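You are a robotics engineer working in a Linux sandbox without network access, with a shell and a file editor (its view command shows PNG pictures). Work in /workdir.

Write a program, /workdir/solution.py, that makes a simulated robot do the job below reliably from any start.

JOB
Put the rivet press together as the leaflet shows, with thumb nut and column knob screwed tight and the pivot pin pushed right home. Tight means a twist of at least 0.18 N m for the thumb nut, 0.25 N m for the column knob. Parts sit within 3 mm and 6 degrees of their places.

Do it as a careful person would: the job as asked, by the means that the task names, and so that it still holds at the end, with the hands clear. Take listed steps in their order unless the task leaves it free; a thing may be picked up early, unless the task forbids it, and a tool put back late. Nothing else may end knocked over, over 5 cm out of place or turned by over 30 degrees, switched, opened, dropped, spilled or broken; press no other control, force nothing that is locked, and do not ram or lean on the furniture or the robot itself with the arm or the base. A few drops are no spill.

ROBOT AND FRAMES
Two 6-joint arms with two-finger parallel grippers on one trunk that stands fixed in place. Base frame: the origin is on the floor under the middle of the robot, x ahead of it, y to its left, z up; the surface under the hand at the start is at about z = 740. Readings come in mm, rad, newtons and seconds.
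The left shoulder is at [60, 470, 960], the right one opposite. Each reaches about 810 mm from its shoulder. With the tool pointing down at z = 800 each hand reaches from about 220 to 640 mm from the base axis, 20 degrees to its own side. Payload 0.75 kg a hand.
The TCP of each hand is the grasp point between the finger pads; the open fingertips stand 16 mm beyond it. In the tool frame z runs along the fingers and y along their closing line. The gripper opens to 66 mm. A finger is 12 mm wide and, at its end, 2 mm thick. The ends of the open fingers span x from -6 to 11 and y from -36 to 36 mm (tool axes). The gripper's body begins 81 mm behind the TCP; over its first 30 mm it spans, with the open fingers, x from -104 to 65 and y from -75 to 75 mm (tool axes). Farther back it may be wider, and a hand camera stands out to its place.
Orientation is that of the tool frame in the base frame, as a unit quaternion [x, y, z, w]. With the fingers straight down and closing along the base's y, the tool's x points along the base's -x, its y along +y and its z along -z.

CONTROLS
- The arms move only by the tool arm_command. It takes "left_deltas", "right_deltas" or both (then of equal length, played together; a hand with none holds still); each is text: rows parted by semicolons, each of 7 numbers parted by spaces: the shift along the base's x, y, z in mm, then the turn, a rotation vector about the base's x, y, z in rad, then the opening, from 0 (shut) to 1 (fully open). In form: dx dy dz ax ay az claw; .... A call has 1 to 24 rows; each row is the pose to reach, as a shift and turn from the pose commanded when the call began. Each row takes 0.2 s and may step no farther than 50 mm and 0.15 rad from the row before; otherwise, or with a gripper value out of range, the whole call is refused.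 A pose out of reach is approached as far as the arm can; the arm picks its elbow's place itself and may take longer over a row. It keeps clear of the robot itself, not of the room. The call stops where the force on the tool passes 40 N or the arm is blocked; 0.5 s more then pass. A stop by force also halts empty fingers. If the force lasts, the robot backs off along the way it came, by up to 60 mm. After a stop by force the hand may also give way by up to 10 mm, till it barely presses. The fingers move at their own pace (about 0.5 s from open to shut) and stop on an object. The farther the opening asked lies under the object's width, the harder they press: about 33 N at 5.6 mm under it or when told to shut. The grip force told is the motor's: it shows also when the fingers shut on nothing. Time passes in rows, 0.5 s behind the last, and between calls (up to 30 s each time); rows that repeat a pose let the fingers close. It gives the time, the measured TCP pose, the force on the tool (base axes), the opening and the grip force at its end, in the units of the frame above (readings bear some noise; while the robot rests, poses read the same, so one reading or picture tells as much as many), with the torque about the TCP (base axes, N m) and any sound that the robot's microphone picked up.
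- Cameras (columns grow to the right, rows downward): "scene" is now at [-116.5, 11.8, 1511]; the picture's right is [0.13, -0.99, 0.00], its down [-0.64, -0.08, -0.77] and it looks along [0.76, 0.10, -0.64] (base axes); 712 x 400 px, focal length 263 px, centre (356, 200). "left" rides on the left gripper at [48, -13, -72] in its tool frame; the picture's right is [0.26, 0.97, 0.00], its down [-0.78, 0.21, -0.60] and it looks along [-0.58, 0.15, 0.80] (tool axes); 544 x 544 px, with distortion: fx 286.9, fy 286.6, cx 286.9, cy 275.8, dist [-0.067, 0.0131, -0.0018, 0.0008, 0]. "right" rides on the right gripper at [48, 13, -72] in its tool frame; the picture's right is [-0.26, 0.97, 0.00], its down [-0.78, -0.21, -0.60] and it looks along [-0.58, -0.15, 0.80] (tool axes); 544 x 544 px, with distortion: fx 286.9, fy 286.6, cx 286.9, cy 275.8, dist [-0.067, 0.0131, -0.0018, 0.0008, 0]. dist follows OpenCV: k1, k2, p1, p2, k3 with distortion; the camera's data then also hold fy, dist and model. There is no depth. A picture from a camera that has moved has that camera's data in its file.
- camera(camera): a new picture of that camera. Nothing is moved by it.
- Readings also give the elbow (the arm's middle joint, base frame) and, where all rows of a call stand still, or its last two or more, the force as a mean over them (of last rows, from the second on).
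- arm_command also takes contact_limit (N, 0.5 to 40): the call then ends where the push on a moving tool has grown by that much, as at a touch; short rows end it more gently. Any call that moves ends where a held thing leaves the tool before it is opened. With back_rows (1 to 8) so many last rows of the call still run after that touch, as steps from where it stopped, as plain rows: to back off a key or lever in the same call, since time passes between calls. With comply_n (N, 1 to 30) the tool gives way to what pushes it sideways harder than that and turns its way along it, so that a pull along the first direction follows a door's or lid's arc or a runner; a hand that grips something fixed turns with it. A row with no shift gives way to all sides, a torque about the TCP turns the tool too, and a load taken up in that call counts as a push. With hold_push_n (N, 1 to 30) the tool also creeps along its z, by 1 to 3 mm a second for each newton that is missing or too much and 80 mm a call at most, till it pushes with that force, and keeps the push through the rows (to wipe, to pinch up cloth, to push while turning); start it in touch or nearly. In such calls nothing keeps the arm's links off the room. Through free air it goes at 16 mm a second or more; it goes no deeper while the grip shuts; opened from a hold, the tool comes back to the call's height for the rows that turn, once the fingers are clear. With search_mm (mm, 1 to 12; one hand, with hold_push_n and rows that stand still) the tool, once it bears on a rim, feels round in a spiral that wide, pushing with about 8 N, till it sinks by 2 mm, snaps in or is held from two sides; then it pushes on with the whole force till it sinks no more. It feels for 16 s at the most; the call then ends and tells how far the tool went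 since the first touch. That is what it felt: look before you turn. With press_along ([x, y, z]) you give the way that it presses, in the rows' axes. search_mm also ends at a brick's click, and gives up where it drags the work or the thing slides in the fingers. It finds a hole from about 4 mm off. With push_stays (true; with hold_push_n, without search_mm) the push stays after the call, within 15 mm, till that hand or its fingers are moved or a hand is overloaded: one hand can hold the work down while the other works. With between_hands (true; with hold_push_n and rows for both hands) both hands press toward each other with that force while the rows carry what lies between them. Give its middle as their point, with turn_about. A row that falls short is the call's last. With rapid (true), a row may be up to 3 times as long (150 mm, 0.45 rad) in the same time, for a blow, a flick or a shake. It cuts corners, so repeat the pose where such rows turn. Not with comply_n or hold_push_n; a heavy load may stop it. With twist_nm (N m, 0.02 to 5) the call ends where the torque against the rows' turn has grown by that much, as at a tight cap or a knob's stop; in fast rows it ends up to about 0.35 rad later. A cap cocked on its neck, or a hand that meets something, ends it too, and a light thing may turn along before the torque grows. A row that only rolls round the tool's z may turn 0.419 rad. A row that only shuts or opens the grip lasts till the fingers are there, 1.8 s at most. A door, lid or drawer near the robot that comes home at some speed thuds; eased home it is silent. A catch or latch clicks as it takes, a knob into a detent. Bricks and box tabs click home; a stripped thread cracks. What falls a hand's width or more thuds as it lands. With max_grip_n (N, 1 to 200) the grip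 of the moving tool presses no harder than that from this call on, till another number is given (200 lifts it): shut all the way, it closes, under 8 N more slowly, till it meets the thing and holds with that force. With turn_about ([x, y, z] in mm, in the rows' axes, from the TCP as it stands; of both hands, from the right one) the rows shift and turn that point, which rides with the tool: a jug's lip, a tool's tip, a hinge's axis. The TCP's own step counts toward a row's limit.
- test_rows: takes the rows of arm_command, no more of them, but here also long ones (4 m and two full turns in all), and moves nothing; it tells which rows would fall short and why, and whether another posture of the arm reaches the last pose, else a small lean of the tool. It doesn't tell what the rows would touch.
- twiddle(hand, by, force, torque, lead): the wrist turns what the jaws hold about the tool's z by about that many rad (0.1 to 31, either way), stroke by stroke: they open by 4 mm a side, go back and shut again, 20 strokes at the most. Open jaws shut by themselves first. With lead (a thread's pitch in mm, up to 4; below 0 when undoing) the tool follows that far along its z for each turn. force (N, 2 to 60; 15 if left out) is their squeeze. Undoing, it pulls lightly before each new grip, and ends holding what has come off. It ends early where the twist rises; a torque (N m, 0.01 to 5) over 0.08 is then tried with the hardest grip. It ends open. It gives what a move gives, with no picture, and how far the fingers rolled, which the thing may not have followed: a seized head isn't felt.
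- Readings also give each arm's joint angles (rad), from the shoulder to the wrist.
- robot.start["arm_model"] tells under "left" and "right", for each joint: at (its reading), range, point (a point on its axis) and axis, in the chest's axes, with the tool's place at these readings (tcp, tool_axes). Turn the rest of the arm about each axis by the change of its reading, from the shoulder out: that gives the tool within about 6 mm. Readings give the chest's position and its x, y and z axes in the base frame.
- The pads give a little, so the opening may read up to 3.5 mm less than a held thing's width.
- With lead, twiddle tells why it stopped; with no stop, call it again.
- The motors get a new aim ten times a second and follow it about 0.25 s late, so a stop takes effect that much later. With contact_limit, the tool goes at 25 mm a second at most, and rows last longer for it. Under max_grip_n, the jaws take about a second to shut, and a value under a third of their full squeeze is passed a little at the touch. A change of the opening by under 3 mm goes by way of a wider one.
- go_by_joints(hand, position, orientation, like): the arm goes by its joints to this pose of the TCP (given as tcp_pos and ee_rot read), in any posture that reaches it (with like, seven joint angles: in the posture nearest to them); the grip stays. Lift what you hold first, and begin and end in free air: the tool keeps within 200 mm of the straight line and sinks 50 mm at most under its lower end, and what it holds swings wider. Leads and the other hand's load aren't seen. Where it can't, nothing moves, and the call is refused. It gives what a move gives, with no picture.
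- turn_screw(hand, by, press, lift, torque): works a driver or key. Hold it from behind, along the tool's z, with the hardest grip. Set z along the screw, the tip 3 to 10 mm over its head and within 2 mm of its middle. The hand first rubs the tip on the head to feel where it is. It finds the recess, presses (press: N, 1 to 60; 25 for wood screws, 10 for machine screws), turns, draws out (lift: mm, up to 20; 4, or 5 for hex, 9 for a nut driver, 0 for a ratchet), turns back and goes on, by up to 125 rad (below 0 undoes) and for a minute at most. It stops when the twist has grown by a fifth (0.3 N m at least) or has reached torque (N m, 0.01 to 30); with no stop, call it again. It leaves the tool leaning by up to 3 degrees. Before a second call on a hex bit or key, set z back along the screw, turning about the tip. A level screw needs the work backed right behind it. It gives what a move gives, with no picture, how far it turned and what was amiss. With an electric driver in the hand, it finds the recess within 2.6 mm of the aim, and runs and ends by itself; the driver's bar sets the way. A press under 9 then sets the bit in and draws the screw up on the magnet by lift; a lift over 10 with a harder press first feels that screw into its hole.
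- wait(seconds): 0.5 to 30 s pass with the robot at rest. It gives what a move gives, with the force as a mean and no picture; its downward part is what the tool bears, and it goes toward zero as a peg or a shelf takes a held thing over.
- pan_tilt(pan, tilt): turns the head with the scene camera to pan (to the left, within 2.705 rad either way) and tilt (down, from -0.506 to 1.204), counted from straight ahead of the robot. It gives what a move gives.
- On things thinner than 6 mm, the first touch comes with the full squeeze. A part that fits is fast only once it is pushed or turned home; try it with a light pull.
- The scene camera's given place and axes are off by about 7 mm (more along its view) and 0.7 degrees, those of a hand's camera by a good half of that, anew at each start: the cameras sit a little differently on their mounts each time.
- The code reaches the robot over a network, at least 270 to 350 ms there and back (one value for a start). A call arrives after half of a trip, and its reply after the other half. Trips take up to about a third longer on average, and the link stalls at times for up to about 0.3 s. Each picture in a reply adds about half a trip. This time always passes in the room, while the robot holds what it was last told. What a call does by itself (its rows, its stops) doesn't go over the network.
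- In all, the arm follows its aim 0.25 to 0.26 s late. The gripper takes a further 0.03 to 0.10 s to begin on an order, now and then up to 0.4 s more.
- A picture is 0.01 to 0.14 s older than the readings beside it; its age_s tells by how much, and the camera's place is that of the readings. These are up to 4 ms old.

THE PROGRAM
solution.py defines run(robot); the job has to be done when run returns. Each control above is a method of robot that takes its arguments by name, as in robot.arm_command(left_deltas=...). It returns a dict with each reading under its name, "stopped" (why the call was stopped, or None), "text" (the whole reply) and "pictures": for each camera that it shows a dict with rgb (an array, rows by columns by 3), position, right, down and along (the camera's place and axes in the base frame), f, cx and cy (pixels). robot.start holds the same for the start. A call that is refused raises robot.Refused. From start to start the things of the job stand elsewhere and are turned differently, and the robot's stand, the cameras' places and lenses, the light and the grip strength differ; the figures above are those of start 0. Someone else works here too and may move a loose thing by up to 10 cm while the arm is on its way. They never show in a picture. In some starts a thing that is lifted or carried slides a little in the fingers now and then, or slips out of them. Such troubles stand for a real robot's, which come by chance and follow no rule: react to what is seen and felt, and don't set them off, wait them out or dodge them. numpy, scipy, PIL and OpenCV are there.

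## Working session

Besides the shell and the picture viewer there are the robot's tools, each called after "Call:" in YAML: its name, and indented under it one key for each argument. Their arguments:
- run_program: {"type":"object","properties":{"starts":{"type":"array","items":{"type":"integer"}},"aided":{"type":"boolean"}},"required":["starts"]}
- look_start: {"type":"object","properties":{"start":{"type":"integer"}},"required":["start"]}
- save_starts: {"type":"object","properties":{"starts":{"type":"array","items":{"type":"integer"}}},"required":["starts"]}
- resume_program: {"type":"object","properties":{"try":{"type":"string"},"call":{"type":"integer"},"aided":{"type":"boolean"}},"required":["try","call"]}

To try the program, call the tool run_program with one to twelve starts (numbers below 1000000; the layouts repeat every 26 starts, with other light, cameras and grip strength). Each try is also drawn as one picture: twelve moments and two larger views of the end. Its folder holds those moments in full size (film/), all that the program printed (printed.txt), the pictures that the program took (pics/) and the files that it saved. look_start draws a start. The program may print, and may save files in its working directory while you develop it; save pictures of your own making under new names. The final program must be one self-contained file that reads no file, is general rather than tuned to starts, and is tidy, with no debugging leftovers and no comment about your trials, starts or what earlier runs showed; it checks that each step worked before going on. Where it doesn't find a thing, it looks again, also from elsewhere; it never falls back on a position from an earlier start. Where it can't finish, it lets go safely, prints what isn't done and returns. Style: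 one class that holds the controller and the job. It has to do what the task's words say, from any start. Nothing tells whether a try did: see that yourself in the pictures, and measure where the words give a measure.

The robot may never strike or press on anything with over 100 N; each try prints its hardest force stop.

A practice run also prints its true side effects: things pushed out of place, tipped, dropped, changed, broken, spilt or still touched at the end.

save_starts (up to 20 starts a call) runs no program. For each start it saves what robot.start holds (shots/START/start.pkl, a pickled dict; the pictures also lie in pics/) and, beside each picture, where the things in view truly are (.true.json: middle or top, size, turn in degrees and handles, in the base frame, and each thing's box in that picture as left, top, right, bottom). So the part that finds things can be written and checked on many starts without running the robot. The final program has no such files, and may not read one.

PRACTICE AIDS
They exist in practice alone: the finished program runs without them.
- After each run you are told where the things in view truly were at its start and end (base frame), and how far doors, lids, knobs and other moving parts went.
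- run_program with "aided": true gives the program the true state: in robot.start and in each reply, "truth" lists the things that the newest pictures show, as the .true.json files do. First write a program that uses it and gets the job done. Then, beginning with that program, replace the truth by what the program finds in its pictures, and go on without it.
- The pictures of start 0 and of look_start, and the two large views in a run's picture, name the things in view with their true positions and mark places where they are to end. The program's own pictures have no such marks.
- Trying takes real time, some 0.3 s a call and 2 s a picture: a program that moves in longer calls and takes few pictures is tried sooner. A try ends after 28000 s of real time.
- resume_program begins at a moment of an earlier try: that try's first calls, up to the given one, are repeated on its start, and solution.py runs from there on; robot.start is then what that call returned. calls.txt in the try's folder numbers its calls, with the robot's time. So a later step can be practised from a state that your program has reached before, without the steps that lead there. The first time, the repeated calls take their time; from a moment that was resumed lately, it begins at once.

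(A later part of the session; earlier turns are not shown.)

```bash
cd /workdir; cat src/a_geom.py src/b_see.py src/c_arm.py
```

```text
"""Assembles the rivet press with two soft arms, guided by the hand cameras.

Lengths are in mm and angles in rad. A pose is a 4 x 4 matrix in the base frame.
"""
import heapq
from contextlib import suppress
from itertools import cycle, islice
from types import SimpleNamespace as Record

import cv2
import numpy as np
from scipy.spatial import ConvexHull
from scipy.spatial.distance import cdist
from scipy.spatial.transform import Rotation

EX, EY, EZ = np.eye(3)
DEG = np.pi / 180


# ---------------------------------------------------------------- poses

def turn(vector):
    vector = np.asarray(vector, float)
    if vector.ndim == 1:
        return cv2.Rodrigues(vector)[0]
    return Rotation.from_rotvec(vector.reshape(-1, 3)).as_matrix().reshape(vector.shape + (3,))


def turn_vector(matrix):
    return Rotation.from_matrix(matrix).as_rotvec()


def pose(position=(0, 0, 0), axes=np.eye(3)):
    """One pose, or a stack of them if position or axes are stacked."""
    position, axes = np.asarray(position, float), np.asarray(axes, float)
    T = np.zeros(np.broadcast_shapes(position.shape[:-1], axes.shape[:-2]) + (4, 4))
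    T[..., :3, :3], T[..., :3, 3], T[..., 3, 3] = axes, position, 1
    return T


def spun(axis, angles):
    """Poses turned about an axis through the origin."""
    return pose(axes=turn(np.multiply.outer(angles, axis)))


def inverse(T):
    axes = np.swapaxes(T[..., :3, :3], -1, -2)
    return pose(-(axes @ T[..., :3, 3:])[..., 0], axes)


def apply(T, points):
    points = np.asarray(points, float)
    origin = T[..., None, :3, 3] if points.ndim > 1 else T[..., :3, 3]
    return points @ np.swapaxes(T[..., :3, :3], -1, -2) + origin


def shifted(T, shift):
    return pose(T[..., :3, 3] + shift, T[..., :3, :3])


def nudged(T, step):
    """T shifted by step[:3] and turned about its own origin by step[3:], both in base axes."""
    return pose(T[:3, 3] + step[..., :3], turn(step[..., 3:]) @ T[:3, :3])


def difference(A, B):
    """The step that nudges B onto A."""
    return np.r_[A[:3, 3] - B[:3, 3], turn_vector(A[:3, :3] @ B[:3, :3].T)]


def between(A, B, count):
    """Poses on the straight way from A to B, without A."""
    return nudged(A, np.outer(np.arange(1, count + 1) / count, difference(B, A)))


def lever_arm(offset):
    """Maps the nudge of a body to that of a frame which is fixed to it at the offset."""
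    A = np.eye(6)
    A[:3, 3:] = cross(np.eye(3), offset).T
    return A


def unit(v):
    v = np.asarray(v, float)
    return v / np.maximum(np.linalg.norm(v, axis=-1, keepdims=True), 1e-12)


def norm(v):
    return float(np.linalg.norm(v))


def cross(a, b):
    return a[..., [1, 2, 0]] * b[..., [2, 0, 1]] - a[..., [2, 0, 1]] * b[..., [1, 2, 0]]


def angle_between(a, b):
    return float(np.arccos(np.clip(unit(a) @ unit(b), -1, 1)))


def aligning(a, b):
    """The least rotation that takes direction a to direction b."""
    axis = cross(unit(a), unit(b))
    if norm(axis) < 1e-9:
        axis = cross(unit(a), EX if abs(unit(a)[0]) < 0.9 else EY)
    return turn(unit(axis) * angle_between(a, b))


# ---------------------------------------------------------------- shapes

def box(xs, ys, zs, paint=None, bevel=0.0):
    """A block between the given bounds; without paint it is a hole."""
    low, high = np.array([xs, ys, zs], float).T
    return Record(round=False, T=pose((low + high) / 2), half=(high - low) / 2, paint=paint, bevel=bevel)


def rod(start, end, diameter, paint=None, bevel=0.0):
    """A cylinder between two points; without paint it is a bore."""
    start, end = np.array(start, float), np.array(end, float)
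    half = np.array([diameter, diameter, norm(end - start)]) / 2
    return Record(round=True, T=pose((start + end) / 2, aligning(EZ, end - start)), half=half, paint=paint,
                  bevel=bevel)


def post(x, y, zs, diameter, paint=None, bevel=0.0):
    return rod((x, y, zs[0]), (x, y, zs[1]), diameter, paint, bevel)


def moved(piece, T):
    piece.T = T @ piece.T
    return piece


def piece_distance(piece, points):
    """Signed distance of points from one piece."""
    d = np.abs((points - piece.T[:3, 3]) @ piece.T[:3, :3])
    if piece.round:
        d = np.stack([np.hypot(d[:, 0], d[:, 1]) - piece.half[0], d[:, 2] - piece.half[2]], 1)
    else:
        d = d - piece.half
    return np.sqrt((np.maximum(d, 0) ** 2).sum(1)) + np.minimum(d.max(1), 0)


def filled(pieces, points):
    solid = np.any([piece_distance(p, points) < 0 for p in pieces if p.paint], 0)
    for p in pieces:
        if not p.paint:
            solid &= piece_distance(p, points) > 0
    return solid


def piece_edges(piece, step):
    """Rows of (point, normal of one face, normal of the other) along the edges of a piece."""
    rows = []
    if piece.round:
        a = np.linspace(0, 2 * np.pi, max(14, int(2 * np.pi * piece.half[0] / step)), endpoint=False)
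        out = np.stack([np.cos(a), np.sin(a), 0 * a], 1)
        for up in (EZ, -EZ):
            rows.append(np.stack([(out + up) * piece.half, out, up + 0 * out], 1))
    else:
        for k in range(3):
            n = max(2, int(2 * piece.half[k] / step))
            along = np.outer((np.arange(n) + 0.5) / n * 2 - 1, np.eye(3)[k])
            for one in np.outer((1, -1), np.eye(3)[k - 1]):
                for other in np.outer((1, -1), np.eye(3)[k - 2]):
                    rows.append(np.stack([(along + one + other) * piece.half, one + 0 * along,
                                          other + 0 * along], 1))
    rows = np.vstack(rows) @ piece.T[:3, :3].T
    rows[:, 0] += piece.T[:3, 3]
    return rows


def piece_skin(piece, step=8.0):
    """Points spread over the surface of a piece."""
    x, y, z = (np.linspace(-1, 1, int(2 * h / step) + 2) for h in piece.half)
    if piece.round:
        a = np.linspace(0, 2 * np.pi, 12, endpoint=False)
        points = np.array([(np.cos(t), np.sin(t), h) for t in a for h in z])
    else:
        points = np.stack(np.meshgrid(x, y, z), -1).reshape(-1, 3)
        points = points[np.abs(points).max(1) == 1]
    return apply(piece.T, points * piece.half)


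def shape(step, *pieces):
    """A body made of pieces, with points every step mm along its true edges."""
    rows = [piece_edges(p, min(step, 0.5 * p.half.max())) for p in pieces]
    owner = np.concatenate([np.full(len(r), i) for i, r in enumerate(rows)])
    point, one, other = np.vstack(rows).transpose(1, 0, 2)
    around = sum(filled(pieces, point + 0.2 * (a * one + b * other)).astype(int) for a in (1, -1) for b in (1, -1))
    keep = around % 2 == 1
    bevel = np.array([p.bevel for p in pieces])[owner] * (around == 1)
    low, high = point.min(0), point.max(0)
    return Record(pieces=pieces, step=step, point=point[keep], one=one[keep], other=other[keep],
                  bevel=bevel[keep], owner=owner[keep], convex=around[keep] == 1, bounds=box(*zip(low, high)),
                  middle=(low + high) / 2, radius=norm(high - low) / 2,
                  skin=np.vstack([piece_skin(p) for p in pieces if p.paint]))


def body_distance(body, T, points, within):
    """Distance of points from the body at T; beyond `within` it is only a lower bound."""
    local = (points - T[:3, 3]) @ T[:3, :3]
    distance = piece_distance(body.bounds, local)
    near = distance < within
    if near.any():
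        distance[near] = np.min([piece_distance(p, local[near]) for p in body.pieces if p.paint], 0)
    return distance


def solid(corners):
    """A convex solid: its corners and the planes of its faces."""
    hull = ConvexHull(corners)
    return Record(corners=hull.points[hull.vertices], faces=hull.points[hull.simplices],
                  planes=np.unique(hull.equations.round(4), axis=0))


def solid_distance(body, points):
    return (points @ body.planes[:, :3].T + body.planes[:, 3]).max(1)


def behind_solid(body, eye, points, margin):
    """Which points a convex solid, grown by the margin, hides from the eye."""
    start = body.planes[:, :3] @ eye + body.planes[:, 3] - margin
    rate = (points - eye) @ body.planes[:, :3].T
    crossing = -start / np.where(np.abs(rate) < 1e-9, 1e-9, rate)
    enter = np.where(rate < 0, crossing, 0).max(1)
    return enter < np.where(rate < 0, 1, crossing).min(1).clip(max=1)


def ray_span(piece, eye, rays):
    """Where rays from eye enter and leave a piece, in units of their length."""
    o = (eye - piece.T[:3, 3]) @ piece.T[:3, :3]
    d = rays @ piece.T[:3, :3]
    d = np.where(np.abs(d) < 1e-9, 1e-9, d)
    a, b = (-piece.half - o) / d, (piece.half - o) / d
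    near, far = np.minimum(a, b), np.maximum(a, b)
    if not piece.round:
        return near.max(1), far.min(1)
    flat = d[:, 0] ** 2 + d[:, 1] ** 2
    mid = -(d[:, :2] @ o[:2]) / flat
    square = mid ** 2 - (o[:2] @ o[:2] - piece.half[0] ** 2) / flat
    root = np.where(square > 0, np.sqrt(np.abs(square)), -1.0)
    return np.maximum(near[:, 2], mid - root), np.minimum(far[:, 2], mid + root)


def first_hit(body, eye, rays):
    """How far along each ray the body is met (inf if not), and which piece is met."""
    holes = [ray_span(p, eye, rays) for p in body.pieces if not p.paint]
    depth, owner = np.full(len(rays), np.inf), np.full(len(rays), -1)
    for i, p in enumerate(body.pieces):
        if p.paint:
            near, far = ray_span(p, eye, rays)
            for a, b in holes:
                near = np.where((a <= near + 1e-4) & (b > near), b, near)
            hit = (near < far - 1e-4) & (near > 0) & (near < depth)
            depth[hit], owner[hit] = near[hit], i
    return depth, owner


def outline(body, eye):
    """Edge points of a body that an eye in its frame sees: points, tangents, outward normals, pieces, rim flags."""
    view = unit(eye - body.point)
    a, b = (view * body.one).sum(1), (view * body.other).sum(1)
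    rim = (a * b < 0) & body.convex
    out = unit(np.where(rim[:, None], np.abs(b)[:, None] * body.one + np.abs(a)[:, None] * body.other,
                        body.one + body.other))
    keep = ~body.convex | (np.maximum(a, b) > 0)
    points = body.point + body.bevel[:, None] * (out - body.one - body.other)
    rows = [(body.point[keep], points[keep], cross(body.one, body.other)[keep], out[keep], body.owner[keep],
             rim[keep])]
    for i, p in enumerate(body.pieces):
        o = (eye - p.T[:3, 3]) @ p.T[:3, :3]
        if p.round and p.paint and np.hypot(o[0], o[1]) > p.half[0]:
            n = max(3, int(2 * p.half[2] / min(body.step, 2.5)))
            along = np.outer(((np.arange(n) + 0.5) / n * 2 - 1) * (p.half[2] - p.bevel), EZ)
            for side in (1, -1):
                a = np.arctan2(o[1], o[0]) + side * np.arccos(p.half[0] / np.hypot(o[0], o[1]))
                out = np.array([np.cos(a), np.sin(a), 0])
                points = apply(p.T, along + p.half[0] * out)
                rows.append((points, points, np.tile(p.T[:3, 2], (n, 1)), np.tile(p.T[:3, :3] @ out, (n, 1)),
                             np.full(n, i), np.ones(n, bool)))
    sharp, *columns = [np.concatenate(c) for c in zip(*rows)]
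    rays = sharp - eye
    seen = first_hit(body, eye, rays)[0] > 1 - 2.0 / np.linalg.norm(rays, axis=1)
    return [c[seen] for c in columns]
from a_geom import *


# ---------------------------------------------------------------- pictures

def develop(picture):
    """Undistorts a picture and prepares its colours and edges for measuring."""
    K = np.array([[picture["f"], 0, picture["cx"]], [0, picture.get("fy", picture["f"]), picture["cy"]], [0, 0, 1.0]])
    rgb = np.ascontiguousarray(picture["rgb"])
    if "dist" in picture:
        maps = cv2.initUndistortRectifyMap(K, np.array(picture["dist"], float), None, K, rgb.shape[1::-1],
                                           cv2.CV_32FC1)
        rgb = cv2.remap(rgb, *maps, cv2.INTER_CUBIC, borderMode=cv2.BORDER_REPLICATE)
    smooth = cv2.GaussianBlur(rgb.astype(np.float32), (0, 0), 0.7)
    light = cv2.GaussianBlur(smooth.mean(2), (0, 0), 5.0)[..., None] + 40
    gx, gy = (cv2.Scharr(smooth, -1, *order, scale=1 / 32) / np.sqrt(light * 140) * 140 for order in ((1, 0), (0, 1)))
    tensor = np.dstack([(gx * gx).sum(2), (gx * gy).sum(2), (gy * gy).sum(2)])
    return Record(rgb=rgb, tensor=tensor, f=np.diag(K)[:2].copy(), centre=K[:2, 2].copy(),
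                  clear=np.ones(rgb.shape[:2], bool), maps={}, screens=[])


def project(view, points):
    local = (points - view.T[:3, 3]) @ view.T[:3, :3]
    return local[..., :2] / np.maximum(local[..., 2:], 1) * view.f + view.centre, local[..., 2]


def rays_of(view, pixels):
    flat = (np.asarray(pixels, float) - view.centre) / view.f
    return np.concatenate([flat, np.ones_like(flat[..., :1])], -1) @ view.T[:3, :3].T


def in_sight(view, pixels, depth):
    height, width = view.clear.shape
    u, v = np.rint(pixels[..., 0]).astype(int), np.rint(pixels[..., 1]).astype(int)
    inside = (u > 2) & (u < width - 3) & (v > 2) & (v < height - 3) & (depth > 20)
    return inside & view.clear[np.clip(v, 0, height - 1), np.clip(u, 0, width - 1)]


def sample(image, pixels):
    return cv2.remap(image, pixels.astype(np.float32), None, cv2.INTER_LINEAR, borderMode=cv2.BORDER_REPLICATE)


def crosswise(tensor, nx, ny):
    """Strength of the edges whose normal is (nx, ny)."""
    across = tensor[..., 0] * nx * nx + 2 * tensor[..., 1] * nx * ny + tensor[..., 2] * ny * ny
    along = tensor[..., 0] + tensor[..., 2] - across
    return np.sqrt(np.maximum(across - 2 * along, 0))


def trace(view, points, tangents):
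    """Pixels of edge points, the edge normals there, and how far each moves along that normal per mm."""
    pixels, depth = project(view, points)
    step = project(view, points + 0.1 * tangents)[0] - pixels
    normal = unit(np.stack([step[:, 1], -step[:, 0]], 1))
    scaled = normal * view.f
    slope = np.c_[scaled, -((pixels - view.centre) * normal).sum(1)] / np.maximum(depth, 1)[:, None]
    return pixels, depth, normal, slope @ view.T[:3, :3].T


def edge_offsets(view, pixels, normal, spread):
    """How far along its normal the picture's edge lies from each pixel, and how much that can be trusted."""
    reach = np.ceil(2.5 * spread + 1)
    s = np.arange(-reach, reach + 0.1, 0.5 if spread < 2 else 1.0)
    side = np.stack([normal[:, 1], -normal[:, 0]], 1)[:, None]
    line = pixels[:, None] + s[None, :, None] * normal[:, None]
    tensor = (sample(view.tensor, line + side) + sample(view.tensor, line) + sample(view.tensor, line - side)) / 3
    g = crosswise(tensor, normal[:, :1], normal[:, 1:])
    before, here, after = g[:, :-2], g[:, 1:-1], g[:, 2:]
    peak = (here >= before) & (here > after)
    where = s[1:-1] + (s[1] - s[0]) * 0.5 * (after - before) / np.maximum(2 * here - before - after, 1e-6) * peak
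    weight = peak * here ** 2 / (here ** 2 + 36) * np.exp(-0.5 * (where / spread) ** 2)
    total = weight.sum(1)
    return (weight * where).sum(1) / np.maximum(total, 1e-9), np.minimum(total, 1)


def edge_maps(view, blur):
    """For each of 12 edge directions, how near an edge of that direction each pixel is (0 to 1)."""
    if blur not in view.maps:
        maps = []
        size = 2 * int(blur) + 1
        for a in np.arange(12) * np.pi / 12:
            g = crosswise(view.tensor, np.float32(np.cos(a)), np.float32(np.sin(a))) ** 2
            g = g / (g + 36) * view.clear
            if size > 1:
                g = cv2.dilate(g, cv2.getStructuringElement(cv2.MORPH_ELLIPSE, (size, size)))
            maps.append((255 * cv2.GaussianBlur(g, (0, 0), 0.5 + 0.5 * blur)).astype(np.uint8))
        view.maps[blur] = np.array(maps)
    return view.maps[blur]


def direction_bins(normal):
    return np.rint(np.arctan2(normal[:, 1], normal[:, 0]) / np.pi * 12).astype(int) % 12


def hidden_by(body, T, eye, points, slack=1.5):
    """Which points the body at T hides from the eye."""
    rays = points - eye
    length = np.linalg.norm(rays, axis=1)
    to_body = apply(T, body.middle) - eye
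    along = rays @ to_body / length
    near = (to_body @ to_body - along ** 2 < body.radius ** 2) & (along - body.radius < length)
    hidden = np.zeros(len(points), bool)
    if near.any():
        depth = first_hit(body, apply(inverse(T), eye), rays[near] @ T[:3, :3])[0]
        hidden[near] = depth < 1 - slack / length[near]
    return hidden


def in_the_open(eye, points, others, screens):
    """Which points no (body, pose) of others and no (solid, pose) of screens hides from the eye."""
    free = np.ones(len(points), bool)
    for body, T in others:
        if free.any():
            free[free] = ~hidden_by(body, T, eye, points[free])
    for screen, T in screens:
        if free.any():
            back = inverse(T)
            free[free] = ~behind_solid(screen, apply(back, eye), apply(back, points[free]), 1.5)
    return free


def visible_edges(view, body, T, others=()):
    """The body's edge points (in its own frame) that the view shows, given other (body, pose) pairs."""
    eye = view.T[:3, 3]
    points, tangents, out, owner, rim = outline(body, apply(inverse(T), eye))
    world = apply(T, points)
    keep = in_sight(view, *project(view, world))
    keep[keep] = in_the_open(eye, world[keep], others, view.screens)
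    return Record(points=points[keep], tangents=tangents[keep], out=out[keep], owner=owner[keep], rim=rim[keep],
                  weight=np.where(rim[keep], 1.0, 0.6), share=keep.mean() if len(keep) else 0.0)


def edge_scores(view, edges, poses, blur):
    """How well edge points match the picture if their body stands at each of several like poses."""
    pick = np.linspace(0, len(edges.points) - 1, min(len(edges.points), 120)).astype(int)
    T = poses[0]
    bins = direction_bins(trace(view, apply(T, edges.points[pick]), edges.tangents[pick] @ T[:3, :3].T)[2])
    pixels = np.rint(project(view, apply(poses, edges.points[pick]))[0]).astype(int)
    height, width = view.clear.shape
    values = edge_maps(view, blur)[bins, pixels[..., 1].clip(0, height - 1), pixels[..., 0].clip(0, width - 1)]
    return values @ edges.weight[pick] / 255


def pixel_doubt(view, edges, T, cov):
    """How many pixels the edges may lie off, if the body's pose has this covariance."""
    points = apply(T, edges.points)
    slope = trace(view, points, edges.tangents @ T[:3, :3].T)[3]
    J = np.c_[slope, cross(points - T[:3, 3], slope)]
    return float(np.sqrt(((J @ cov) * J).sum(1).mean()))


def hunt(sights, T, cov, doubt):
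    """The nudge of T, drawn from cov, that lays the edges of (view, edges) pairs best on the pictures."""
    random = np.random.default_rng(0)
    root = np.linalg.cholesky(cov + 1e-12 * np.eye(6))
    best, scale = np.zeros((1, 6)), 1.3
    while doubt * scale > 1:
        draws = np.vstack([best, best[random.integers(len(best), size=1500)] + scale * random.normal(size=(1500, 6))])
        blur = min((1, 2, 4, 8), key=lambda b: abs(b - doubt * scale / 4))
        poses = nudged(T, draws @ root.T)
        score = sum(edge_scores(view, edges, poses, blur) for view, edges in sights)
        score /= sum(min(len(edges.points), 120) for _, edges in sights)
        best = draws[np.argsort(0.002 * (draws ** 2).sum(1) - score)[:25]]
        scale *= 0.4
    return root @ best[0]


def fit_pose(views, body, start, cov, others=()):
    """The pose of a body, near start by cov, that fits the edges in the views; None if they hardly show it."""
    def sights_at(T):
        sights = [(view, visible_edges(view, body, T, others)) for view in views]
        return [(view, edges) for view, edges in sights if len(edges.points) > 10]

    T, sights = start, sights_at(start)
    if not sights:
        return None
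    doubt = max(pixel_doubt(view, edges, T, cov) for view, edges in sights)
    if doubt > 1.2:
        T = nudged(T, hunt(sights, T, cov, doubt))
    prior = np.linalg.inv(cov)
    for spread in (3, 2, 2, 1.4, 1.4, 1, 1)[0 if doubt > 8 else 1:]:
        A, b = prior.copy(), prior @ difference(start, T)
        found = expected = 0.0
        sights = sights_at(T)
        for view, edges in sights:
            points = apply(T, edges.points)
            pixels, depth, normal, slope = trace(view, points, edges.tangents @ T[:3, :3].T)
            offset, trust = edge_offsets(view, pixels, normal, spread)
            J = np.c_[slope, cross(points - T[:3, 3], slope)]
            blur = (0.6 * spread) ** 2 + (0.25 * view.f[0] / depth) ** 2
            weight = trust * edges.weight / blur * min(0.7, 50 / len(points))
            A += J.T @ (J * weight[:, None])
            b += J.T @ (weight * offset)
            found += trust @ edges.weight
            expected += edges.weight.sum()
        if not sights:
            return None
        T = nudged(T, np.linalg.solve(A, b))
    step = difference(T, start)
    return Record(T=T, step=step, cov=np.linalg.inv(A), match=found / expected, amount=expected, doubt=doubt,
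                  surprise=float(np.sqrt(step @ prior @ step)), share=max(edges.share for _, edges in sights))
from b_see import *


# ---------------------------------------------------------------- arms

SHOULDER = np.array([60.0, 470.0, 960.0])
UPPER_ARM, FOREARM, TOOL_LENGTH = np.array([60.0, 0.0, 300.0]), 300.0, 199.7
FLANGE = np.array([[0, 0, 1], [0, 1, 0], [-1, 0, 0.0]])
# The joints are the waist, shoulder, elbow, forearm roll, wrist pitch and wrist roll, kept off their stops.
JOINTS_LOW = np.array([-2.0, -1.2, 0.44, -2.2, 0.2, -2.9])
JOINTS_HIGH = np.array([2.0, 1.19, 2.7, 2.2, 2.05, 2.9])
JOINT_STIFFNESS = np.array([150.0, 300.0, 300.0, 150.0, 170.0, 100.0])  # N m / rad
JOINT_FRICTION = np.array([3.0, 19.0, 9.0, 3.0, 4.5, 4.0]) / 1000  # how far a joint trails its aim
JOINT_SAG = np.array([0.0, -18.0, -6.0, 0.0, -3.0, 0.0]) / 1000  # how far its aim has to lead it against its weight
STEADY_BEND = 1.1  # an elbow that is straighter than this makes the hand unsteady
SHOULDER_TORQUE, GRAVITY = 11.7, 9.81
DOWN = np.diag([-1.0, 1.0, -1.0])


def links(shoulder, q):
    """The tool's pose at these joint angles, and a point and the direction of each joint's axis."""
    waist = turn(EZ * q[0])
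    elbow = shoulder + waist @ turn(EY * q[1]) @ UPPER_ARM
    forearm = waist @ turn(EY * (q[1] + q[2] - np.pi / 2))
    wrist = elbow + FOREARM * forearm[:, 0]
    pitched = forearm @ turn(EX * q[3]) @ turn(EY * q[4])
    return Record(tool=pose(wrist + TOOL_LENGTH * pitched[:, 0], pitched @ turn(EX * q[5]) @ FLANGE),
                  points=np.array([shoulder, shoulder, elbow, wrist, wrist, wrist]),
                  axes=np.array([EZ, waist[:, 1], waist[:, 1], forearm[:, 0], pitched[:, 1], pitched[:, 0]]))


def joint_angles(shoulder, T):
    """Joint angles for one tool pose or a stack; out of reach the elbow comes out stretched."""
    x, y, z = np.moveaxis(T[..., :3, 3] - TOOL_LENGTH * T[..., :3, 2] - shoulder, -1, 0)
    upper, crank = norm(UPPER_ARM), np.arctan2(UPPER_ARM[0], UPPER_ARM[2])
    waist = np.arctan2(y, x)
    bend = np.arccos(np.clip((x * x + y * y + z * z - upper ** 2 - FOREARM ** 2) / (2 * upper * FOREARM), -1, 1))
    lean = np.arctan2(np.hypot(x, y), z) - np.arctan2(FOREARM * np.sin(bend), upper + FOREARM * np.cos(bend))
    M = (spun(EY, np.pi / 2 - lean - bend) @ spun(EZ, -waist) @ T)[..., :3, :3] @ FLANGE.T
    return np.stack([waist, lean - crank, bend + crank, np.arctan2(M[..., 1, 0], -M[..., 2, 0]),
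                     np.arccos(np.clip(M[..., 0, 0], -1, 1)), np.arctan2(M[..., 0, 1], M[..., 0, 2])], -1)


def strain(q):
    """How awkward a posture is: 0 at ease, growing toward the limits, inf beyond them."""
    margin = np.minimum(q - JOINTS_LOW, JOINTS_HIGH - q)
    cost = (np.maximum(1 - margin / 0.35, 0) ** 2).sum(-1) + 0.15 * q[..., 3] ** 2 + 0.03 * q[..., 5] ** 2
    cost = cost + 48 * np.maximum(0.75 - q[..., 2], 0) ** 2
    return np.where(margin.min(-1) > 0, cost, np.inf)


def shoulder_reserve(q, mass):
    """How much more torque (N m) the shoulder has than it needs to raise the arm with a load, for a stack too."""
    lean, slope = q[..., 1], q[..., 1] + q[..., 2] - np.pi / 2
    elbow = UPPER_ARM[2] * np.sin(lean) + UPPER_ARM[0] * np.cos(lean)
    wrist = elbow + FOREARM * np.cos(slope)
    outward = np.cos(slope) * np.cos(q[..., 4]) - np.sin(slope) * np.sin(q[..., 4]) * np.cos(q[..., 3])
    tool = wrist + TOOL_LENGTH * outward
    return SHOULDER_TORQUE - (0.75 * elbow + 0.6 * wrist + (0.6 + mass) * tool) * GRAVITY / 1000


def leverage(arm, point):
    """How a point of the tool moves and turns with each joint (6 x 6)."""
    return np.c_[cross(arm.axes, point - arm.points), arm.axes].T


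# ---------------------------------------------------------------- hands

FULL_GAP = 66.0
PAD = np.array([2.7, 0.0, 12.0])  # where the fingers pinch, in the tool frame
FINGERTIP = np.array([2.7, 0.0, 16.5])
LEFT_CAMERA = pose((48.2, -12.75, -71.9), turn(turn_vector([[0.2557, -0.776, -0.5768], [0.9668, 0.2052, 0.1528],
                                                            [0, -0.5966, 0.8025]])))
RIGHT_CAMERA = np.diag([1, -1, 1, 1.0]) @ LEFT_CAMERA @ np.diag([-1, 1, 1, 1.0])
# A finger's straight edges and its solids, with the jaws shut; the other finger is its mirror image.
FINGER_LINES = np.array([[(7.5, 0.0, 16.8), (-2.1, 0.0, 16.5)], [(-2.2, 0.0, 15.8), (-26.1, 6.6, -50.6)],
                         [(7.6, 1.8, 17.8), (17.6, 23.1, -31.8)], [(1.6, 1.9, -0.8), (-17.4, 7.0, -54.0)]])
FINGER = [solid(corners) for corners in (
    [(7.6, 0, 16.5), (-2.2, 0, 16.5), (7.6, 1.6, 16.5), (-2.2, 1.6, 16.5), (-27.5, 7, -50), (-25.5, 7, -57),
     (17.5, 6, -36), (16.5, 25, -32), (17.5, 8, -58)],
    [(17.5, 6, -36), (16.5, 25, -32), (26.5, 6, -47), (28.5, 7, -53), (24.5, 7, -59), (24.5, 28, -45),
     (26.5, 28, -52), (22.5, 28, -58)],
    [(19.5, 7, -56), (-19.5, 7, -56), (19.5, 7, -80), (-19.5, 7, -80), (19.5, 28, -56), (19.5, 28, -80)])]
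# The rail, the camera, the housing on the back of the hand and the wrist.
PALM = [solid([(x, y, z) for x in xs for y in ys for z in zs]) for xs, ys, zs in (
    ((-23, 23), (-76, 76), (-100, -70)), ((23, 65), (-26, 26), (-105, -69)), ((-105, -23), (-25, 25), (-140, -84)),
    ((-40, 40), (-42, 42), (-225, -100)))]


def skin_of(solids):
    """Points on the solids of a hand, closest together toward the fingertips."""
    weights = np.array([(i, j, 32 - i - j) for i in range(33) for j in range(33 - i)]) / 32
    points = np.vstack([s.corners for s in solids] + [weights @ face for s in solids for face in s.faces])
    cell = np.select([points[:, 2] > -4, points[:, 2] > -40, points[:, 2] > -68], [3.0, 6.0, 10.0], 15.0)
    first = np.unique(np.c_[np.floor(points / cell[:, None]), cell], axis=0, return_index=True)[1]
    return points[first]


FINGER_SKIN, PALM_SKIN = skin_of(FINGER), skin_of(PALM)


def finger_frames(gap):
    return [pose(EY * side * gap / 2, np.diag([1, side, 1])) for side in (1, -1)]


def hand_skin(gap):
    """Points on the hand (tool frame), and the extra berth that each needs for its distance from the pads."""
    points = np.vstack([apply(T, FINGER_SKIN) for T in finger_frames(gap)] + [PALM_SKIN])
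    return points, 0.05 * np.maximum(PAD[2] - 10 - points[:, 2], 0)


def hand_solids(tool, gap):
    return [(s, tool @ T) for T in finger_frames(gap) for s in FINGER] + [(s, tool) for s in PALM]


def mask_fingers(view, tool, gap):
    covered = np.zeros(view.clear.shape, np.uint8)
    for part, T in hand_solids(tool, gap)[:2 * len(FINGER)]:
        pixels = np.clip(project(view, apply(T, part.corners))[0], -3000, 3000)
        cv2.fillConvexPoly(covered, cv2.convexHull(np.rint(pixels).astype(np.int32)), 1)
    view.clear = cv2.dilate(covered, np.ones((9, 9), np.uint8)) == 0


def camera_mount(view, nominal, gap):
    """Where a camera really sits on its hand, from the edges of the fingers in its picture.

    These edges run side by side, so the fit is begun at the best of many places all around the nominal one.
    """
    along = np.linspace(0.06, 0.94, 30)[:, None]
    lines = [apply(T, a + (b - a) * along[::4 if norm(b - a) < 20 else 1])
             for a, b in FINGER_LINES for T in finger_frames(gap)]
    points = np.vstack(lines)
    tangents = np.vstack([np.tile(unit(line[-1] - line[0]), (len(line), 1)) for line in lines])
    prior = np.diag([1 / 3.5 ** 2] * 3 + [1 / 0.005 ** 2] * 3)

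    def nearness(T, blur):
        view.T = T
        pixels, depth, normal, _ = trace(view, points, tangents)
        column, row = np.rint(pixels).astype(int).clip(0, np.subtract(view.clear.shape[::-1], 1)).T
        near = edge_maps(view, blur)[direction_bins(normal), row, column]
        return np.where(in_sight(view, pixels, depth), near, 130).mean()

    def refined(T):
        view.T = T
        for spread in np.repeat([4, 2.5, 1.5, 1, 0.7], 2):
            pixels, depth, normal, slope = trace(view, points, tangents)
            offset, trust = edge_offsets(view, pixels, normal, spread)
            weight = 0.3 * trust * in_sight(view, pixels, depth) / spread ** 2
            J = -np.c_[slope, cross(points - view.T[:3, 3], slope)]
            view.T = nudged(view.T, np.linalg.solve(prior + J.T @ (J * weight[:, None]),
                                                    prior @ difference(nominal, view.T) + J.T @ (weight * offset)))
        return view.T

    shifts = np.mgrid[-10:11:2, -10:11:2, -16:17:2].reshape(3, -1).T @ nominal[:3, :3].T
    starts = sorted(shifted(nominal, shifts), key=lambda T: -nearness(T, 4))[:30]
    return max(map(refined, starts), key=lambda T: nearness(T, 0))
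```

```bash
cd /workdir; cat src/d_parts.py src/e_find.py
```

```text
from c_arm import *


# ---------------------------------------------------------------- the press

TABLE = 740.0
BOARD = 8.8
PLATFORM = shape(200, box((-200, 190), (-650, 650), (TABLE, 840), "black"))

BODIES = {
    "foot": shape(5, box((-60, 60), (-90, 90), (2, 24), "teal", 2), box((-11, 11), (44, 66), (24, 116), "steel", 1),
                  post(0, 55, (116, 130), 7.8, "steel", 1), post(0, -50, (24, 40), 32, "teal", 0.3),
                  post(0, -50, (24, 40), 12.4), post(-42, -5, (24, 35), 6, "steel", 1),
                  post(42, -5, (24, 40), 5.8, "steel", 1)),
    "die board": shape(8, box((-125, 125), (-100, 100), (0, BOARD), "board", 0.5),
                       box((35, 65), (-80, -50), (BOARD, 20), "wood"),
                       box((-80, -40), (-69, -56), (BOARD, 17), "wood"),
                       post(50, 0, (BOARD, 17), 5, "wood"), post(50, 60, (BOARD, 17), 7, "wood")),
    "ram board": shape(8, box((-125, 125), (-100, 100), (0, BOARD), "board", 0.5),
                       box((-28, 8), (42, 78), (BOARD, 39), "wood"), post(-10, 0, (BOARD, 17), 14, "wood", 1),
                       box((62.5, 67.5), (59, 82.5), (BOARD, 16.5), "wood"),
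                       box((82.5, 87.5), (59, 82.5), (BOARD, 16.5), "wood"),
                       box((68, 82), (18, 32), (BOARD, 17), "wood"), box((2, 14), (-69, -61), (BOARD, 16.5), "wood"),
                       box((-37, -31), (-74, -56), (BOARD, 26), "wood"),
                       box((-15, -9), (-74, -56), (BOARD, 26), "wood")),
    "leaflet": shape(12, moved(box((0, 3), (-210, 210), (0, 303), "paper"), spun(EY, 30 * DEG))),
    "die": shape(2, post(0, 0, (0, 14), 11.6, "brass", 0.5), post(0, 0, (14, 28), 22, "brass", 0.7)),
    "guide": shape(3, box((-53, 53), (-8, 14), (0, 8), "orange"), box((-22, 22), (-14, -8), (0, 32), "orange", 0.5),
                   post(-42, 3, (0, 8), 7), post(42, 3, (0, 8), 7)),
    "thumb nut": shape(2, post(0, 0, (0, 24), 14, "steel"), post(0, 0, (24, 36), 26.5, "steel")),
    "spacer": shape(3, box((-18, 18), (-18, 18), (0, 64), "steel"), box((-11.4, 11.4), (-11.4, 11.4), (0, 64))),
    "head": shape(4, box((-18, 18), (-73, 73), (0, 32), "teal"), box((-11.4, 11.4), (41.1, 63.9), (0, 32)),
                  box((-16, -7.8), (-31.7, 1.1), (32, 87.3), "teal"), box((7.8, 16), (-31.7, 1.1), (32, 87.3), "teal"),
                  box((-7.8, 7.8), (-31.7, 1.1), (32, 68.3), "teal"), box((-7.8, 7.8), (-28.2, -2.4), (63, 68.3)),
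                  post(0, -52.5, (32, 35), 30.7, "teal"), post(0, -52.5, (32, 35), 24.7),
                  post(0, -52.5, (0, 32), 14.6), rod((-16, -15.3, 75.3), (16, -15.3, 75.3), 9)),
    "knob": shape(2.5, post(0, 0, (0, 14), 29.6, "black"), post(0, 0, (14, 30), 37.3, "black")),
    "spring": shape(2, post(0, 0, (0.5, 26), 21, "steel", 1), post(0, 0, (0.5, 26), 17)),
    "ram": shape(2.5, post(0, 0, (0, 9), 10.5, "brass"), post(0, 0, (9, 78), 13.8, "steel", 0.5),
                 post(0, 0, (78, 90), 24.5, "black", 1)),
    "lever": shape(3, box((-6.9, 6.9), (59, 83), (0, 24), "black"), box((-6.8, 6.8), (14.4, 59), (8.2, 24), "black"),
                   rod((0, 15.4, 20), (0, -25.5, 40), 9.4, "steel"), rod((0, -25, 40), (0, -77.5, 67), 17.8, "red"),
                   rod((-6.9, 71, 12), (6.9, 71, 12), 9)),
    "pin": shape(2, post(0, 0, (0, 38), 7.8, "steel", 1), post(0, 0, (38, 54), 17.4, "brass")),
}

# Turns that leave a part as it is.
UNIQUE = pose()[None]
ROUND = spun(EZ, np.arange(24) * np.pi / 12)


def reversible(turns, height):
    return np.vstack([turns, turns @ pose(height * EZ, turn(EX * np.pi))])


def leaning(*degrees):
    """The upward direction, in its own frame, of a round part whose axis leans that much."""
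    return [turn(EY * angle * DEG) @ EZ for angle in degrees]


def part(on, seat, rims, home, pinches, twins, rests, lead=(0, 0, 0), way=EZ, pitch=None, twist=None, mass=0.08,
         push=3.0, slack=0.0, drop=0.0):
    """A part's seat on another, how far out along `way` its point `lead` meets rims, its pinches and its rests.

    Within `home` of its seat it may be let go, and a grip may be planned that lets it go `drop` over it. A pinch is
    (point, closing axis, width, cost); a rest is the part's own direction that points up. `slack` is how far the
    pictures may mistake its height.
    """
    return Record(on=on, seat=seat, rims=rims, depth=rims[0], home=home, pinches=pinches, twins=twins, rests=rests,
                  lead=lead, way=way, pitch=pitch, twist=twist, mass=mass, push=push, slack=slack, drop=drop)


# The parts in the order of the leaflet.
PARTS = {
    "die": part("foot", pose((0, -50, 26)), [14], 8, [((0, 0, 22.5), EX, 22, 0), ((0, 0, 5), EX, 11.6, 1)], ROUND,
                leaning(0, 90, 180)),
    "guide": part("foot", pose((0, -8, 24)), [16], 3,
                  [((0, -11, 22), EY, 6, 0.8), ((0, -11, 22), EX, 44, 0), ((0, -11, 7), EX, 44, 1.5),
                   ((0, -6, 24), EX, 44, 3), ((0, 6, 4), EZ, 8, 1)],
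                  UNIQUE, [EZ, EY, -EY], lead=(42, 3, 0)),
    "thumb nut": part("foot", pose((42, -5, 32)), [8], 3.5, [((0, 0, 30), EX, 26.5, 0), ((0, 0, 12), EX, 14, 1)],
                      ROUND, leaning(0, 75, 90, 180), pitch=1.0, twist=0.18),
    "spacer": part("foot", pose((0, 55, 24)), [92], 10, [((0, 0, 48), EX, 36, 0), ((0, 0, 34), EX, 36, 0.2)],
                   reversible(ROUND[::6], 64), [EZ, EX], mass=0.15),
    "head": part("foot", pose((0, 2.5, 88)), [28], 6, [((0, -7, 52), EX, 32, 0), ((0, -15.3, 48), EY, 32.8, 1)],
                 UNIQUE, [EZ, EX, -EX], lead=(0, 52.5, 0), mass=0.46),
    "knob": part("foot", pose((0, 55, 121)), [10], 3.5, [((0, 0, 22), EX, 37.3, 0)], ROUND, leaning(0, 75, 90, 180),
                 pitch=1.25, twist=0.25),
    "spring": part("head", pose((0, -52.5, 32)), [3], 4.1, [((0, 0, 17), EX, 21, 0)], reversible(ROUND, 26.5),
                   leaning(0, 90), slack=2.5),
    "ram": part("head", pose((0, -52.5, -19)), [77, 51], 33, [((0, 0, 85), EX, 24.5, 0), ((0, 0, 62), EX, 13.8, 0.5)],
                ROUND, leaning(0, 86, 180), mass=0.13, drop=26.0),
    "lever": part("head", pose((0, -86.3, 63.3)), [24], 3, [((0, 30, 18), EX, 13.6, 0)], UNIQUE, [EZ, EX, -EX],
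                  lead=(0, 71, 0)),
    "pin": part("head", pose((-22, -15.3, 75.3), turn(EY * np.pi / 2)), [38], 1.6, [((0, 0, 47), EX, 17.4, 0)],
                ROUND, leaning(90, 83, 180), way=EX, push=7.0),
}
SPARE = 14.0  # how much wider than a part the fingers are opened around it
RUN_UP = 40.0  # how far the hand stands back before it takes a part


def resting(body, up, yaws=0.0):
    """Poses of a body that rests on z = 0 with its middle over the origin and `up` pointing up."""
    T = pose(axes=aligning(up, EZ))
    return spun(EZ, yaws) @ shifted(T, -np.r_[apply(T, body.middle)[:2], apply(T, body.point)[:, 2].min()])


def grips_of(body, pinches, threaded=False):
    """The tool poses, in a body's frame, in which the hand can come, pinch it and touch it nowhere else.

    A threaded part that is taken from above is held on the wrist's axis.
    """
    rows = []
    for point, axis, width, cost in pinches:
        shut, wide = hand_skin(width)[0], hand_skin(width + SPARE)[0]
        swept = np.vstack([wide - back * EZ for back in np.linspace(0, RUN_UP, 6)])
        ahead = -EY if axis[2] else -EZ
        for side in (1, -1):
            first = np.array([cross(side * axis, ahead), side * axis, ahead]).T
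            for pitch in np.arange(-18, 18) * 10 * DEG:
                T = pose(point, first @ turn(EY * pitch)) @ pose(-PAD * (EZ if threaded and not pitch else 1))
                if (body_distance(body, pose(), apply(T, shut), 3).min() > -0.6
                        and body_distance(body, pose(), apply(T, swept), 5).min() > 3):
                    rows.append((T, width, float(cost), not pitch))
    return Record(**dict(zip(("T", "width", "cost", "axial"), map(np.array, zip(*rows)))))


# ---------------------------------------------------------------- dragging the foot

# Here, and at its mirror image, the whole press is well within one arm's reach and the pin's side faces the right.
WORKPLACE = pose((320, 110, TABLE), turn(EZ * -110 * DEG))
LEFT_TOLL = 2.0  # the workplace on the right is the handier one
BOSS = np.array([0.0, -50.0, 33.5])  # where the foot is gripped
BOSS_PINCHES = [(BOSS, turn(EZ * angle * DEG) @ EY, 32, 0) for angle in range(0, 180, 15)]
TRAIL = 160.0  # how far behind its boss the dragged foot pivots
FOOT_DRAG = 37.0  # N, with all its weight on the table
LONGEST_PULL = 110.0  # the boss creeps out of the fingers, so they take a new grip after that


def on_plan(T):
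    """Where a foot has its boss and which way that points, as complex numbers."""
    return complex(*apply(T, BOSS)[:2]), -complex(*unit(T[:2, 1]))


def off_plan(boss, ahead):
    flat = pose(np.stack([boss.real, boss.imag, np.full(np.shape(boss), TABLE)], -1))
    return flat @ spun(EZ, np.angle(1j * ahead)) @ pose(-BOSS * (1, 1, 0))


def misplacement(boss, ahead):
    """How far the foot is from the nearer workplace; under 1 is near enough."""
    goal, facing = on_plan(WORKPLACE)
    boss, ahead = np.where(np.imag(boss) < 0, np.conj([boss, ahead]), [boss, ahead])
    off = boss - goal - 50 * (ahead - facing)
    return (off.real / 30) ** 2 + (off.imag / 40) ** 2 + (np.angle(ahead / facing) / (30 * DEG)) ** 2


def trailing(boss, ahead, stops):
    """The foot on plan (by leg, step and way) as its boss is led through the stops (by leg and way)."""
    share, bosses, aheads = np.linspace(0, 1, 11)[:, None], [], []
    for stop in stops:
        way = stop - boss + 1e-6
        askew = 2 * np.arctan(np.tan(np.angle(ahead / way) / 2) * np.exp(-share * np.abs(way) / TRAIL))
        bosses.append(boss + share * way)
        aheads.append(np.exp(1j * (np.angle(way) + askew)))
        boss, ahead = stop, aheads[-1][-1]
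    return np.array(bosses), np.array(aheads)


def floor_plan(body, T):
    """A function that tells how far points on plan are outside a body."""
    free = np.ones((400, 600), np.uint8)
    cv2.fillConvexPoly(free, cv2.convexHull(np.int32(apply(T, body.skin)[:, 1::-1] / 2 + (300, 0))), 0)
    distance = 2 * (cv2.distanceTransform(free, cv2.DIST_L2, 5) - cv2.distanceTransform(1 - free, cv2.DIST_L2, 5))
    return lambda points: distance[np.int16(points.real / 2).clip(0, 399), np.int16(points.imag / 2 + 300).clip(0, 599)]
from d_parts import *


# ---------------------------------------------------------------- finding things

# Each paint's lightness, redness, blueness and amount of detail, set against the table's: means and spreads.
PAINTS = {
    "table": [(0, 0, 0, 0), (0.14, 0.03, 0.04, 0.4)], "board": [(-0.06, -0.2, 0.28, 0.1), (0.14, 0.03, 0.03, 0.5)],
    "wood": [(-0.15, 0, -0.04, 1.6), (0.37, 0.07, 0.1, 0.6)], "paper": [(0.1, -0.08, 0.12, 1.2), (0.45, 0.12, 0.05, 0.9)],
    "teal": [(-0.45, -0.6, 0.23, 0.8), (0.35, 0.16, 0.05, 0.7)], "red": [(-0.4, 0.7, 0.21, 1.2), (0.25, 0.2, 0.06, 0.6)],
    "orange": [(-0.2, 0.32, -0.33, 1.4), (0.3, 0.08, 0.18, 0.7)], "brass": [(-0.1, 0, -0.35, 1.9), (0.38, 0.09, 0.17, 0.4)],
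    "black": [(-0.65, -0.18, 0.26, 1.3), (0.4, 0.06, 0.06, 0.8)], "steel": [(0, -0.12, 0.17, 1.5), (0.4, 0.08, 0.1, 0.8)]}
# The space over the table in which things are sought, as a grid of cells.
CELL, CORNER, CELLS = 4.0, np.array([190.0, -520.0, TABLE + 2]), (170, 280, 34)
PROBES = 70
# From where each hand surveys its half of the table: x, outward y, z, and yaw and pitch in degrees.
SURVEY = [(400, 400, 990, 25, -5), (400, 410, 960, -30, 15), (420, 480, 1010, -90, 0), (550, 460, 960, -90, 15),
          (450, 260, 1010, -90, 30), (400, 130, 960, -20, -20), (400, 110, 960, 0, 15), (550, 210, 1010, 90, 30)]
SWEEPS = [(0, 0, 0, 0, 0), (-25, -45, 30, -12, -8), (20, 30, 10, 12, 5)]  # each sweep shifts them in its own way
# Rounds of a search: the merit that is enough, how many places and turns are tried, and whether tipped poses are.
ROUNDS = [(0.8, 1, 2, False), (0.73, 3, 2, False), (0.66, 2, 8, False), (0.66, 7, 1, False), (0.58, 3, 2, True)]


def paint_numbers(body):
    return np.array([list(PAINTS).index(piece.paint or "table") for piece in body.pieces])


def tints(view):
    """Lightness, redness, blueness and amount of detail of a picture at half its size, as logarithms."""
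    red, green, blue = np.log(cv2.GaussianBlur(np.float32(view.rgb), (0, 0), 0.7)[::2, ::2] + 8).transpose(2, 0, 1)
    detail = cv2.GaussianBlur(np.sqrt(view.tensor[..., 0] + view.tensor[..., 2]), (0, 0), 2.0)[::2, ::2]
    return np.dstack([(red + green + blue) / 3, red - green, blue - green, np.log(detail + 2)])


def backdrop(view, standing):
    """The paint and the point that each pixel of the half-size picture would show, were nothing else there."""
    height, width = view.clear.shape
    eye, rays = view.T[:3, 3], rays_of(view, np.mgrid[:height:2, :width:2][::-1].transpose(1, 2, 0))
    depth, paint = (TABLE - eye[2]) / np.minimum(rays[..., 2], -0.01), np.zeros(rays.shape[:2], int)
    for body, T in standing:
        near = np.nonzero(np.linalg.norm(cross(unit(rays), apply(T, body.middle) - eye), axis=2) < body.radius)
        hit, owner = first_hit(body, apply(inverse(T), eye), rays[near] @ T[:3, :3])
        front = tuple(index[hit < depth[near]] for index in near)
        paint[front], depth[front] = paint_numbers(body)[owner[hit < depth[near]]], hit[hit < depth[near]]
    return paint, eye + rays * depth[..., None]


def table_tint(views):
    """The commonest tint in the middle of the table."""
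    samples = []
    for view in views:
        x, y, _ = backdrop(view, [])[1].transpose(2, 0, 1)
        samples.append(tints(view)[view.clear[::2, ::2] & (x > 220) & (x < 690) & (np.abs(y) < 450)][::7])
    samples = np.vstack(samples)
    return np.median(samples[np.abs(samples - np.median(samples, 0))[:, 1:3].max(1) < 0.08], 0)


def paint_volume(views, standing):
    """For each paint and cell, how far (-1 to 1) the pictures speak for that paint, not for the known backdrop."""
    total = np.zeros((CELLS[2], CELLS[0], CELLS[1], len(PAINTS)), np.float32)
    for view in views:
        tint = tints(view) - view.hand.table_tint.astype(np.float32)
        misfit = np.dstack([(((tint - mean) / spread) ** 2).sum(2) / 2 + np.log(spread).sum()
                            for mean, spread in np.float32(list(PAINTS.values()))]).clip(max=3)
        paint, points = backdrop(view, standing)
        evidence = np.tanh((np.take_along_axis(misfit, paint[..., None], 2) - misfit) / 4)
        evidence[..., 0] = 1
        nearness = np.minimum(380 / np.linalg.norm(points - view.T[:3, 3], axis=2), 1) ** 3
        evidence *= (nearness * view.clear[::2, ::2])[..., None]
        K = np.array([[view.f[0], 0, view.centre[0]], [0, view.f[1], view.centre[1]], [0, 0, 2]]) @ view.T[:3, :3].T
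        for level, layer in enumerate(total):
            corner = CORNER + level * CELL * EZ
            warp = K @ np.c_[CELL * EY, CELL * EX, corner - view.T[:3, 3]]
            layer += cv2.warpPerspective(evidence * (points[..., 2:] < corner[2] + 2), warp, CELLS[1::-1],
                                         flags=cv2.INTER_LINEAR | cv2.WARP_INVERSE_MAP)
    return np.ascontiguousarray((100 * total / (total[..., :1] + 0.7)).transpose(3, 0, 1, 2), np.int16)


def probes(body):
    """Points in and around a body, with the paint of the nearest piece; those inside come first."""
    around = 6 + 0.05 * body.radius
    points = body.middle + np.random.default_rng(0).uniform(-1, 1, (60000, 3)) * (body.bounds.half + 2 * around)
    distances = np.array([piece_distance(p, points) if p.paint else np.full(len(points), np.inf) for p in body.pieces])
    inside = np.flatnonzero(distances.min(0) < 0)[:PROBES]
    outside = np.flatnonzero(np.abs(distances.min(0) - 1.5 * around) < around / 2)[:PROBES]
    chosen = np.r_[inside, outside]
    return Record(points=points[chosen], paint=paint_numbers(body)[distances.argmin(0)[chosen]])


def paint_scores(volume, probe, T, lifts):
    """How well the paints fit a body turned and raised like T, for each lift (in cells) and each column of cells."""
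    sums = np.zeros((2, lifts) + CELLS[:2], np.int16)
    steps = np.rint((apply(T, probe.points) - 2 * EZ) / CELL).astype(int)
    for i, ((x, y, z), paint) in enumerate(zip(steps, probe.paint)):
        if 0 <= z <= CELLS[2] - lifts:
            source = volume[paint, z:z + lifts, max(x, 0):CELLS[0] + min(x, 0), max(y, 0):CELLS[1] + min(y, 0)]
            sums[i // PROBES, :, max(-x, 0):CELLS[0] - max(x, 0), max(-y, 0):CELLS[1] - max(y, 0)] += source
    return sums[0] - sums[1] // 2


def paint_score(volume, probe, T):
    """How well (up to about 1) the paints fit a body at T."""
    x, y, z = np.clip(np.rint((apply(T, probe.points) - CORNER) / CELL).astype(int), (0, 0, -1), np.add(CELLS, -1)).T
    return float((volume[probe.paint, z, x, y] * (z >= 0)) @ np.repeat([1, -0.5], PROBES)) / (100 * PROBES)


def likely_poses(volume, body, probe, rests, lifts, places, count):
    """At each of the places where the paints stand out most, the best few unlike turns of each way to rest."""
    maps = [np.array([paint_scores(volume, probe, T, lifts).max(0) for T in turns]) for turns in rests]
    best = np.max([scores.max(0) for scores in maps], 0)
    reach = int((body.radius + 25) / CELL)
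    best -= cv2.dilate(best, cv2.circle(np.zeros((2 * reach + 1,) * 2, np.uint8), (reach, reach), reach, 1)) // 2
    for _ in range(places):
        x, y = np.unravel_index(best.argmax(), best.shape)
        best[max(x - 9, 0):x + 10, max(y - 9, 0):y + 10] = -9999
        x, y = max(x - 3, 0), max(y - 3, 0)
        for turns, scores in zip(rests, maps):
            near = scores[:, x:x + 7, y:y + 7].copy()
            for _ in range(min(len(turns), count)):
                k, dx, dy = np.unravel_index(near.argmax(), near.shape)
                near[np.abs(turns[:, :3, :3] - turns[k, :3, :3]).max((1, 2)) < 0.6] = -9999
                yield shifted(turns[k], CORNER - 2 * EZ + CELL * np.c_[np.tile((x + dx, y + dy), (lifts, 1)), :lifts])


def air_under(body, T, others):
    """How far a body at T is from touching the table or another thing."""
    skin = apply(T, body.skin)
    return max(min([skin[:, 2].min() - TABLE] + [body_distance(*other, skin, 30).min() for other in others]), 0)


def rests_of(name, tipped):
    """The ways in which a thing may lie on the table, each at all turns; if `tipped`, also leaning on something."""
    body, yaws = BODIES[name], np.arange(24) * 15 * DEG
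    if name not in PARTS:
        return [resting(body, EZ, yaws if name != "leaflet" else np.arange(-3, 4) * 5 * DEG)]
    ups = list(PARTS[name].rests)
    if tipped:
        ups += [aligning(EZ, up) @ turn(25 * DEG * axis) @ EZ for up in ups for axis in (EX, -EX, EY, -EY)]
    return [resting(body, up, yaws[:1] if len(PARTS[name].twins) > 20 and abs(up[2]) > 0.99 else yaws) for up in ups]


def overlap(body, T, other, place):
    """The share of a body's surface that lies inside another body or right at it."""
    return (body_distance(other, place, apply(T, body.skin), 1) < -1).mean()


def telling_views(views, body, T, others, count):
    """The views that show most of a body."""
    def worth(view):
        points = apply(T, body.point[::len(body.point) // 30 + 1])
        pixels, depth = project(view, points)
        shown = in_sight(view, pixels, depth)
        shown[shown] = in_the_open(view.T[:3, 3], points[shown], others, view.screens)
        return shown.mean() ** 2 / max(norm(points.mean(0) - view.T[:3, 3]), 250)

    return sorted(views, key=worth, reverse=True)[:count]
```

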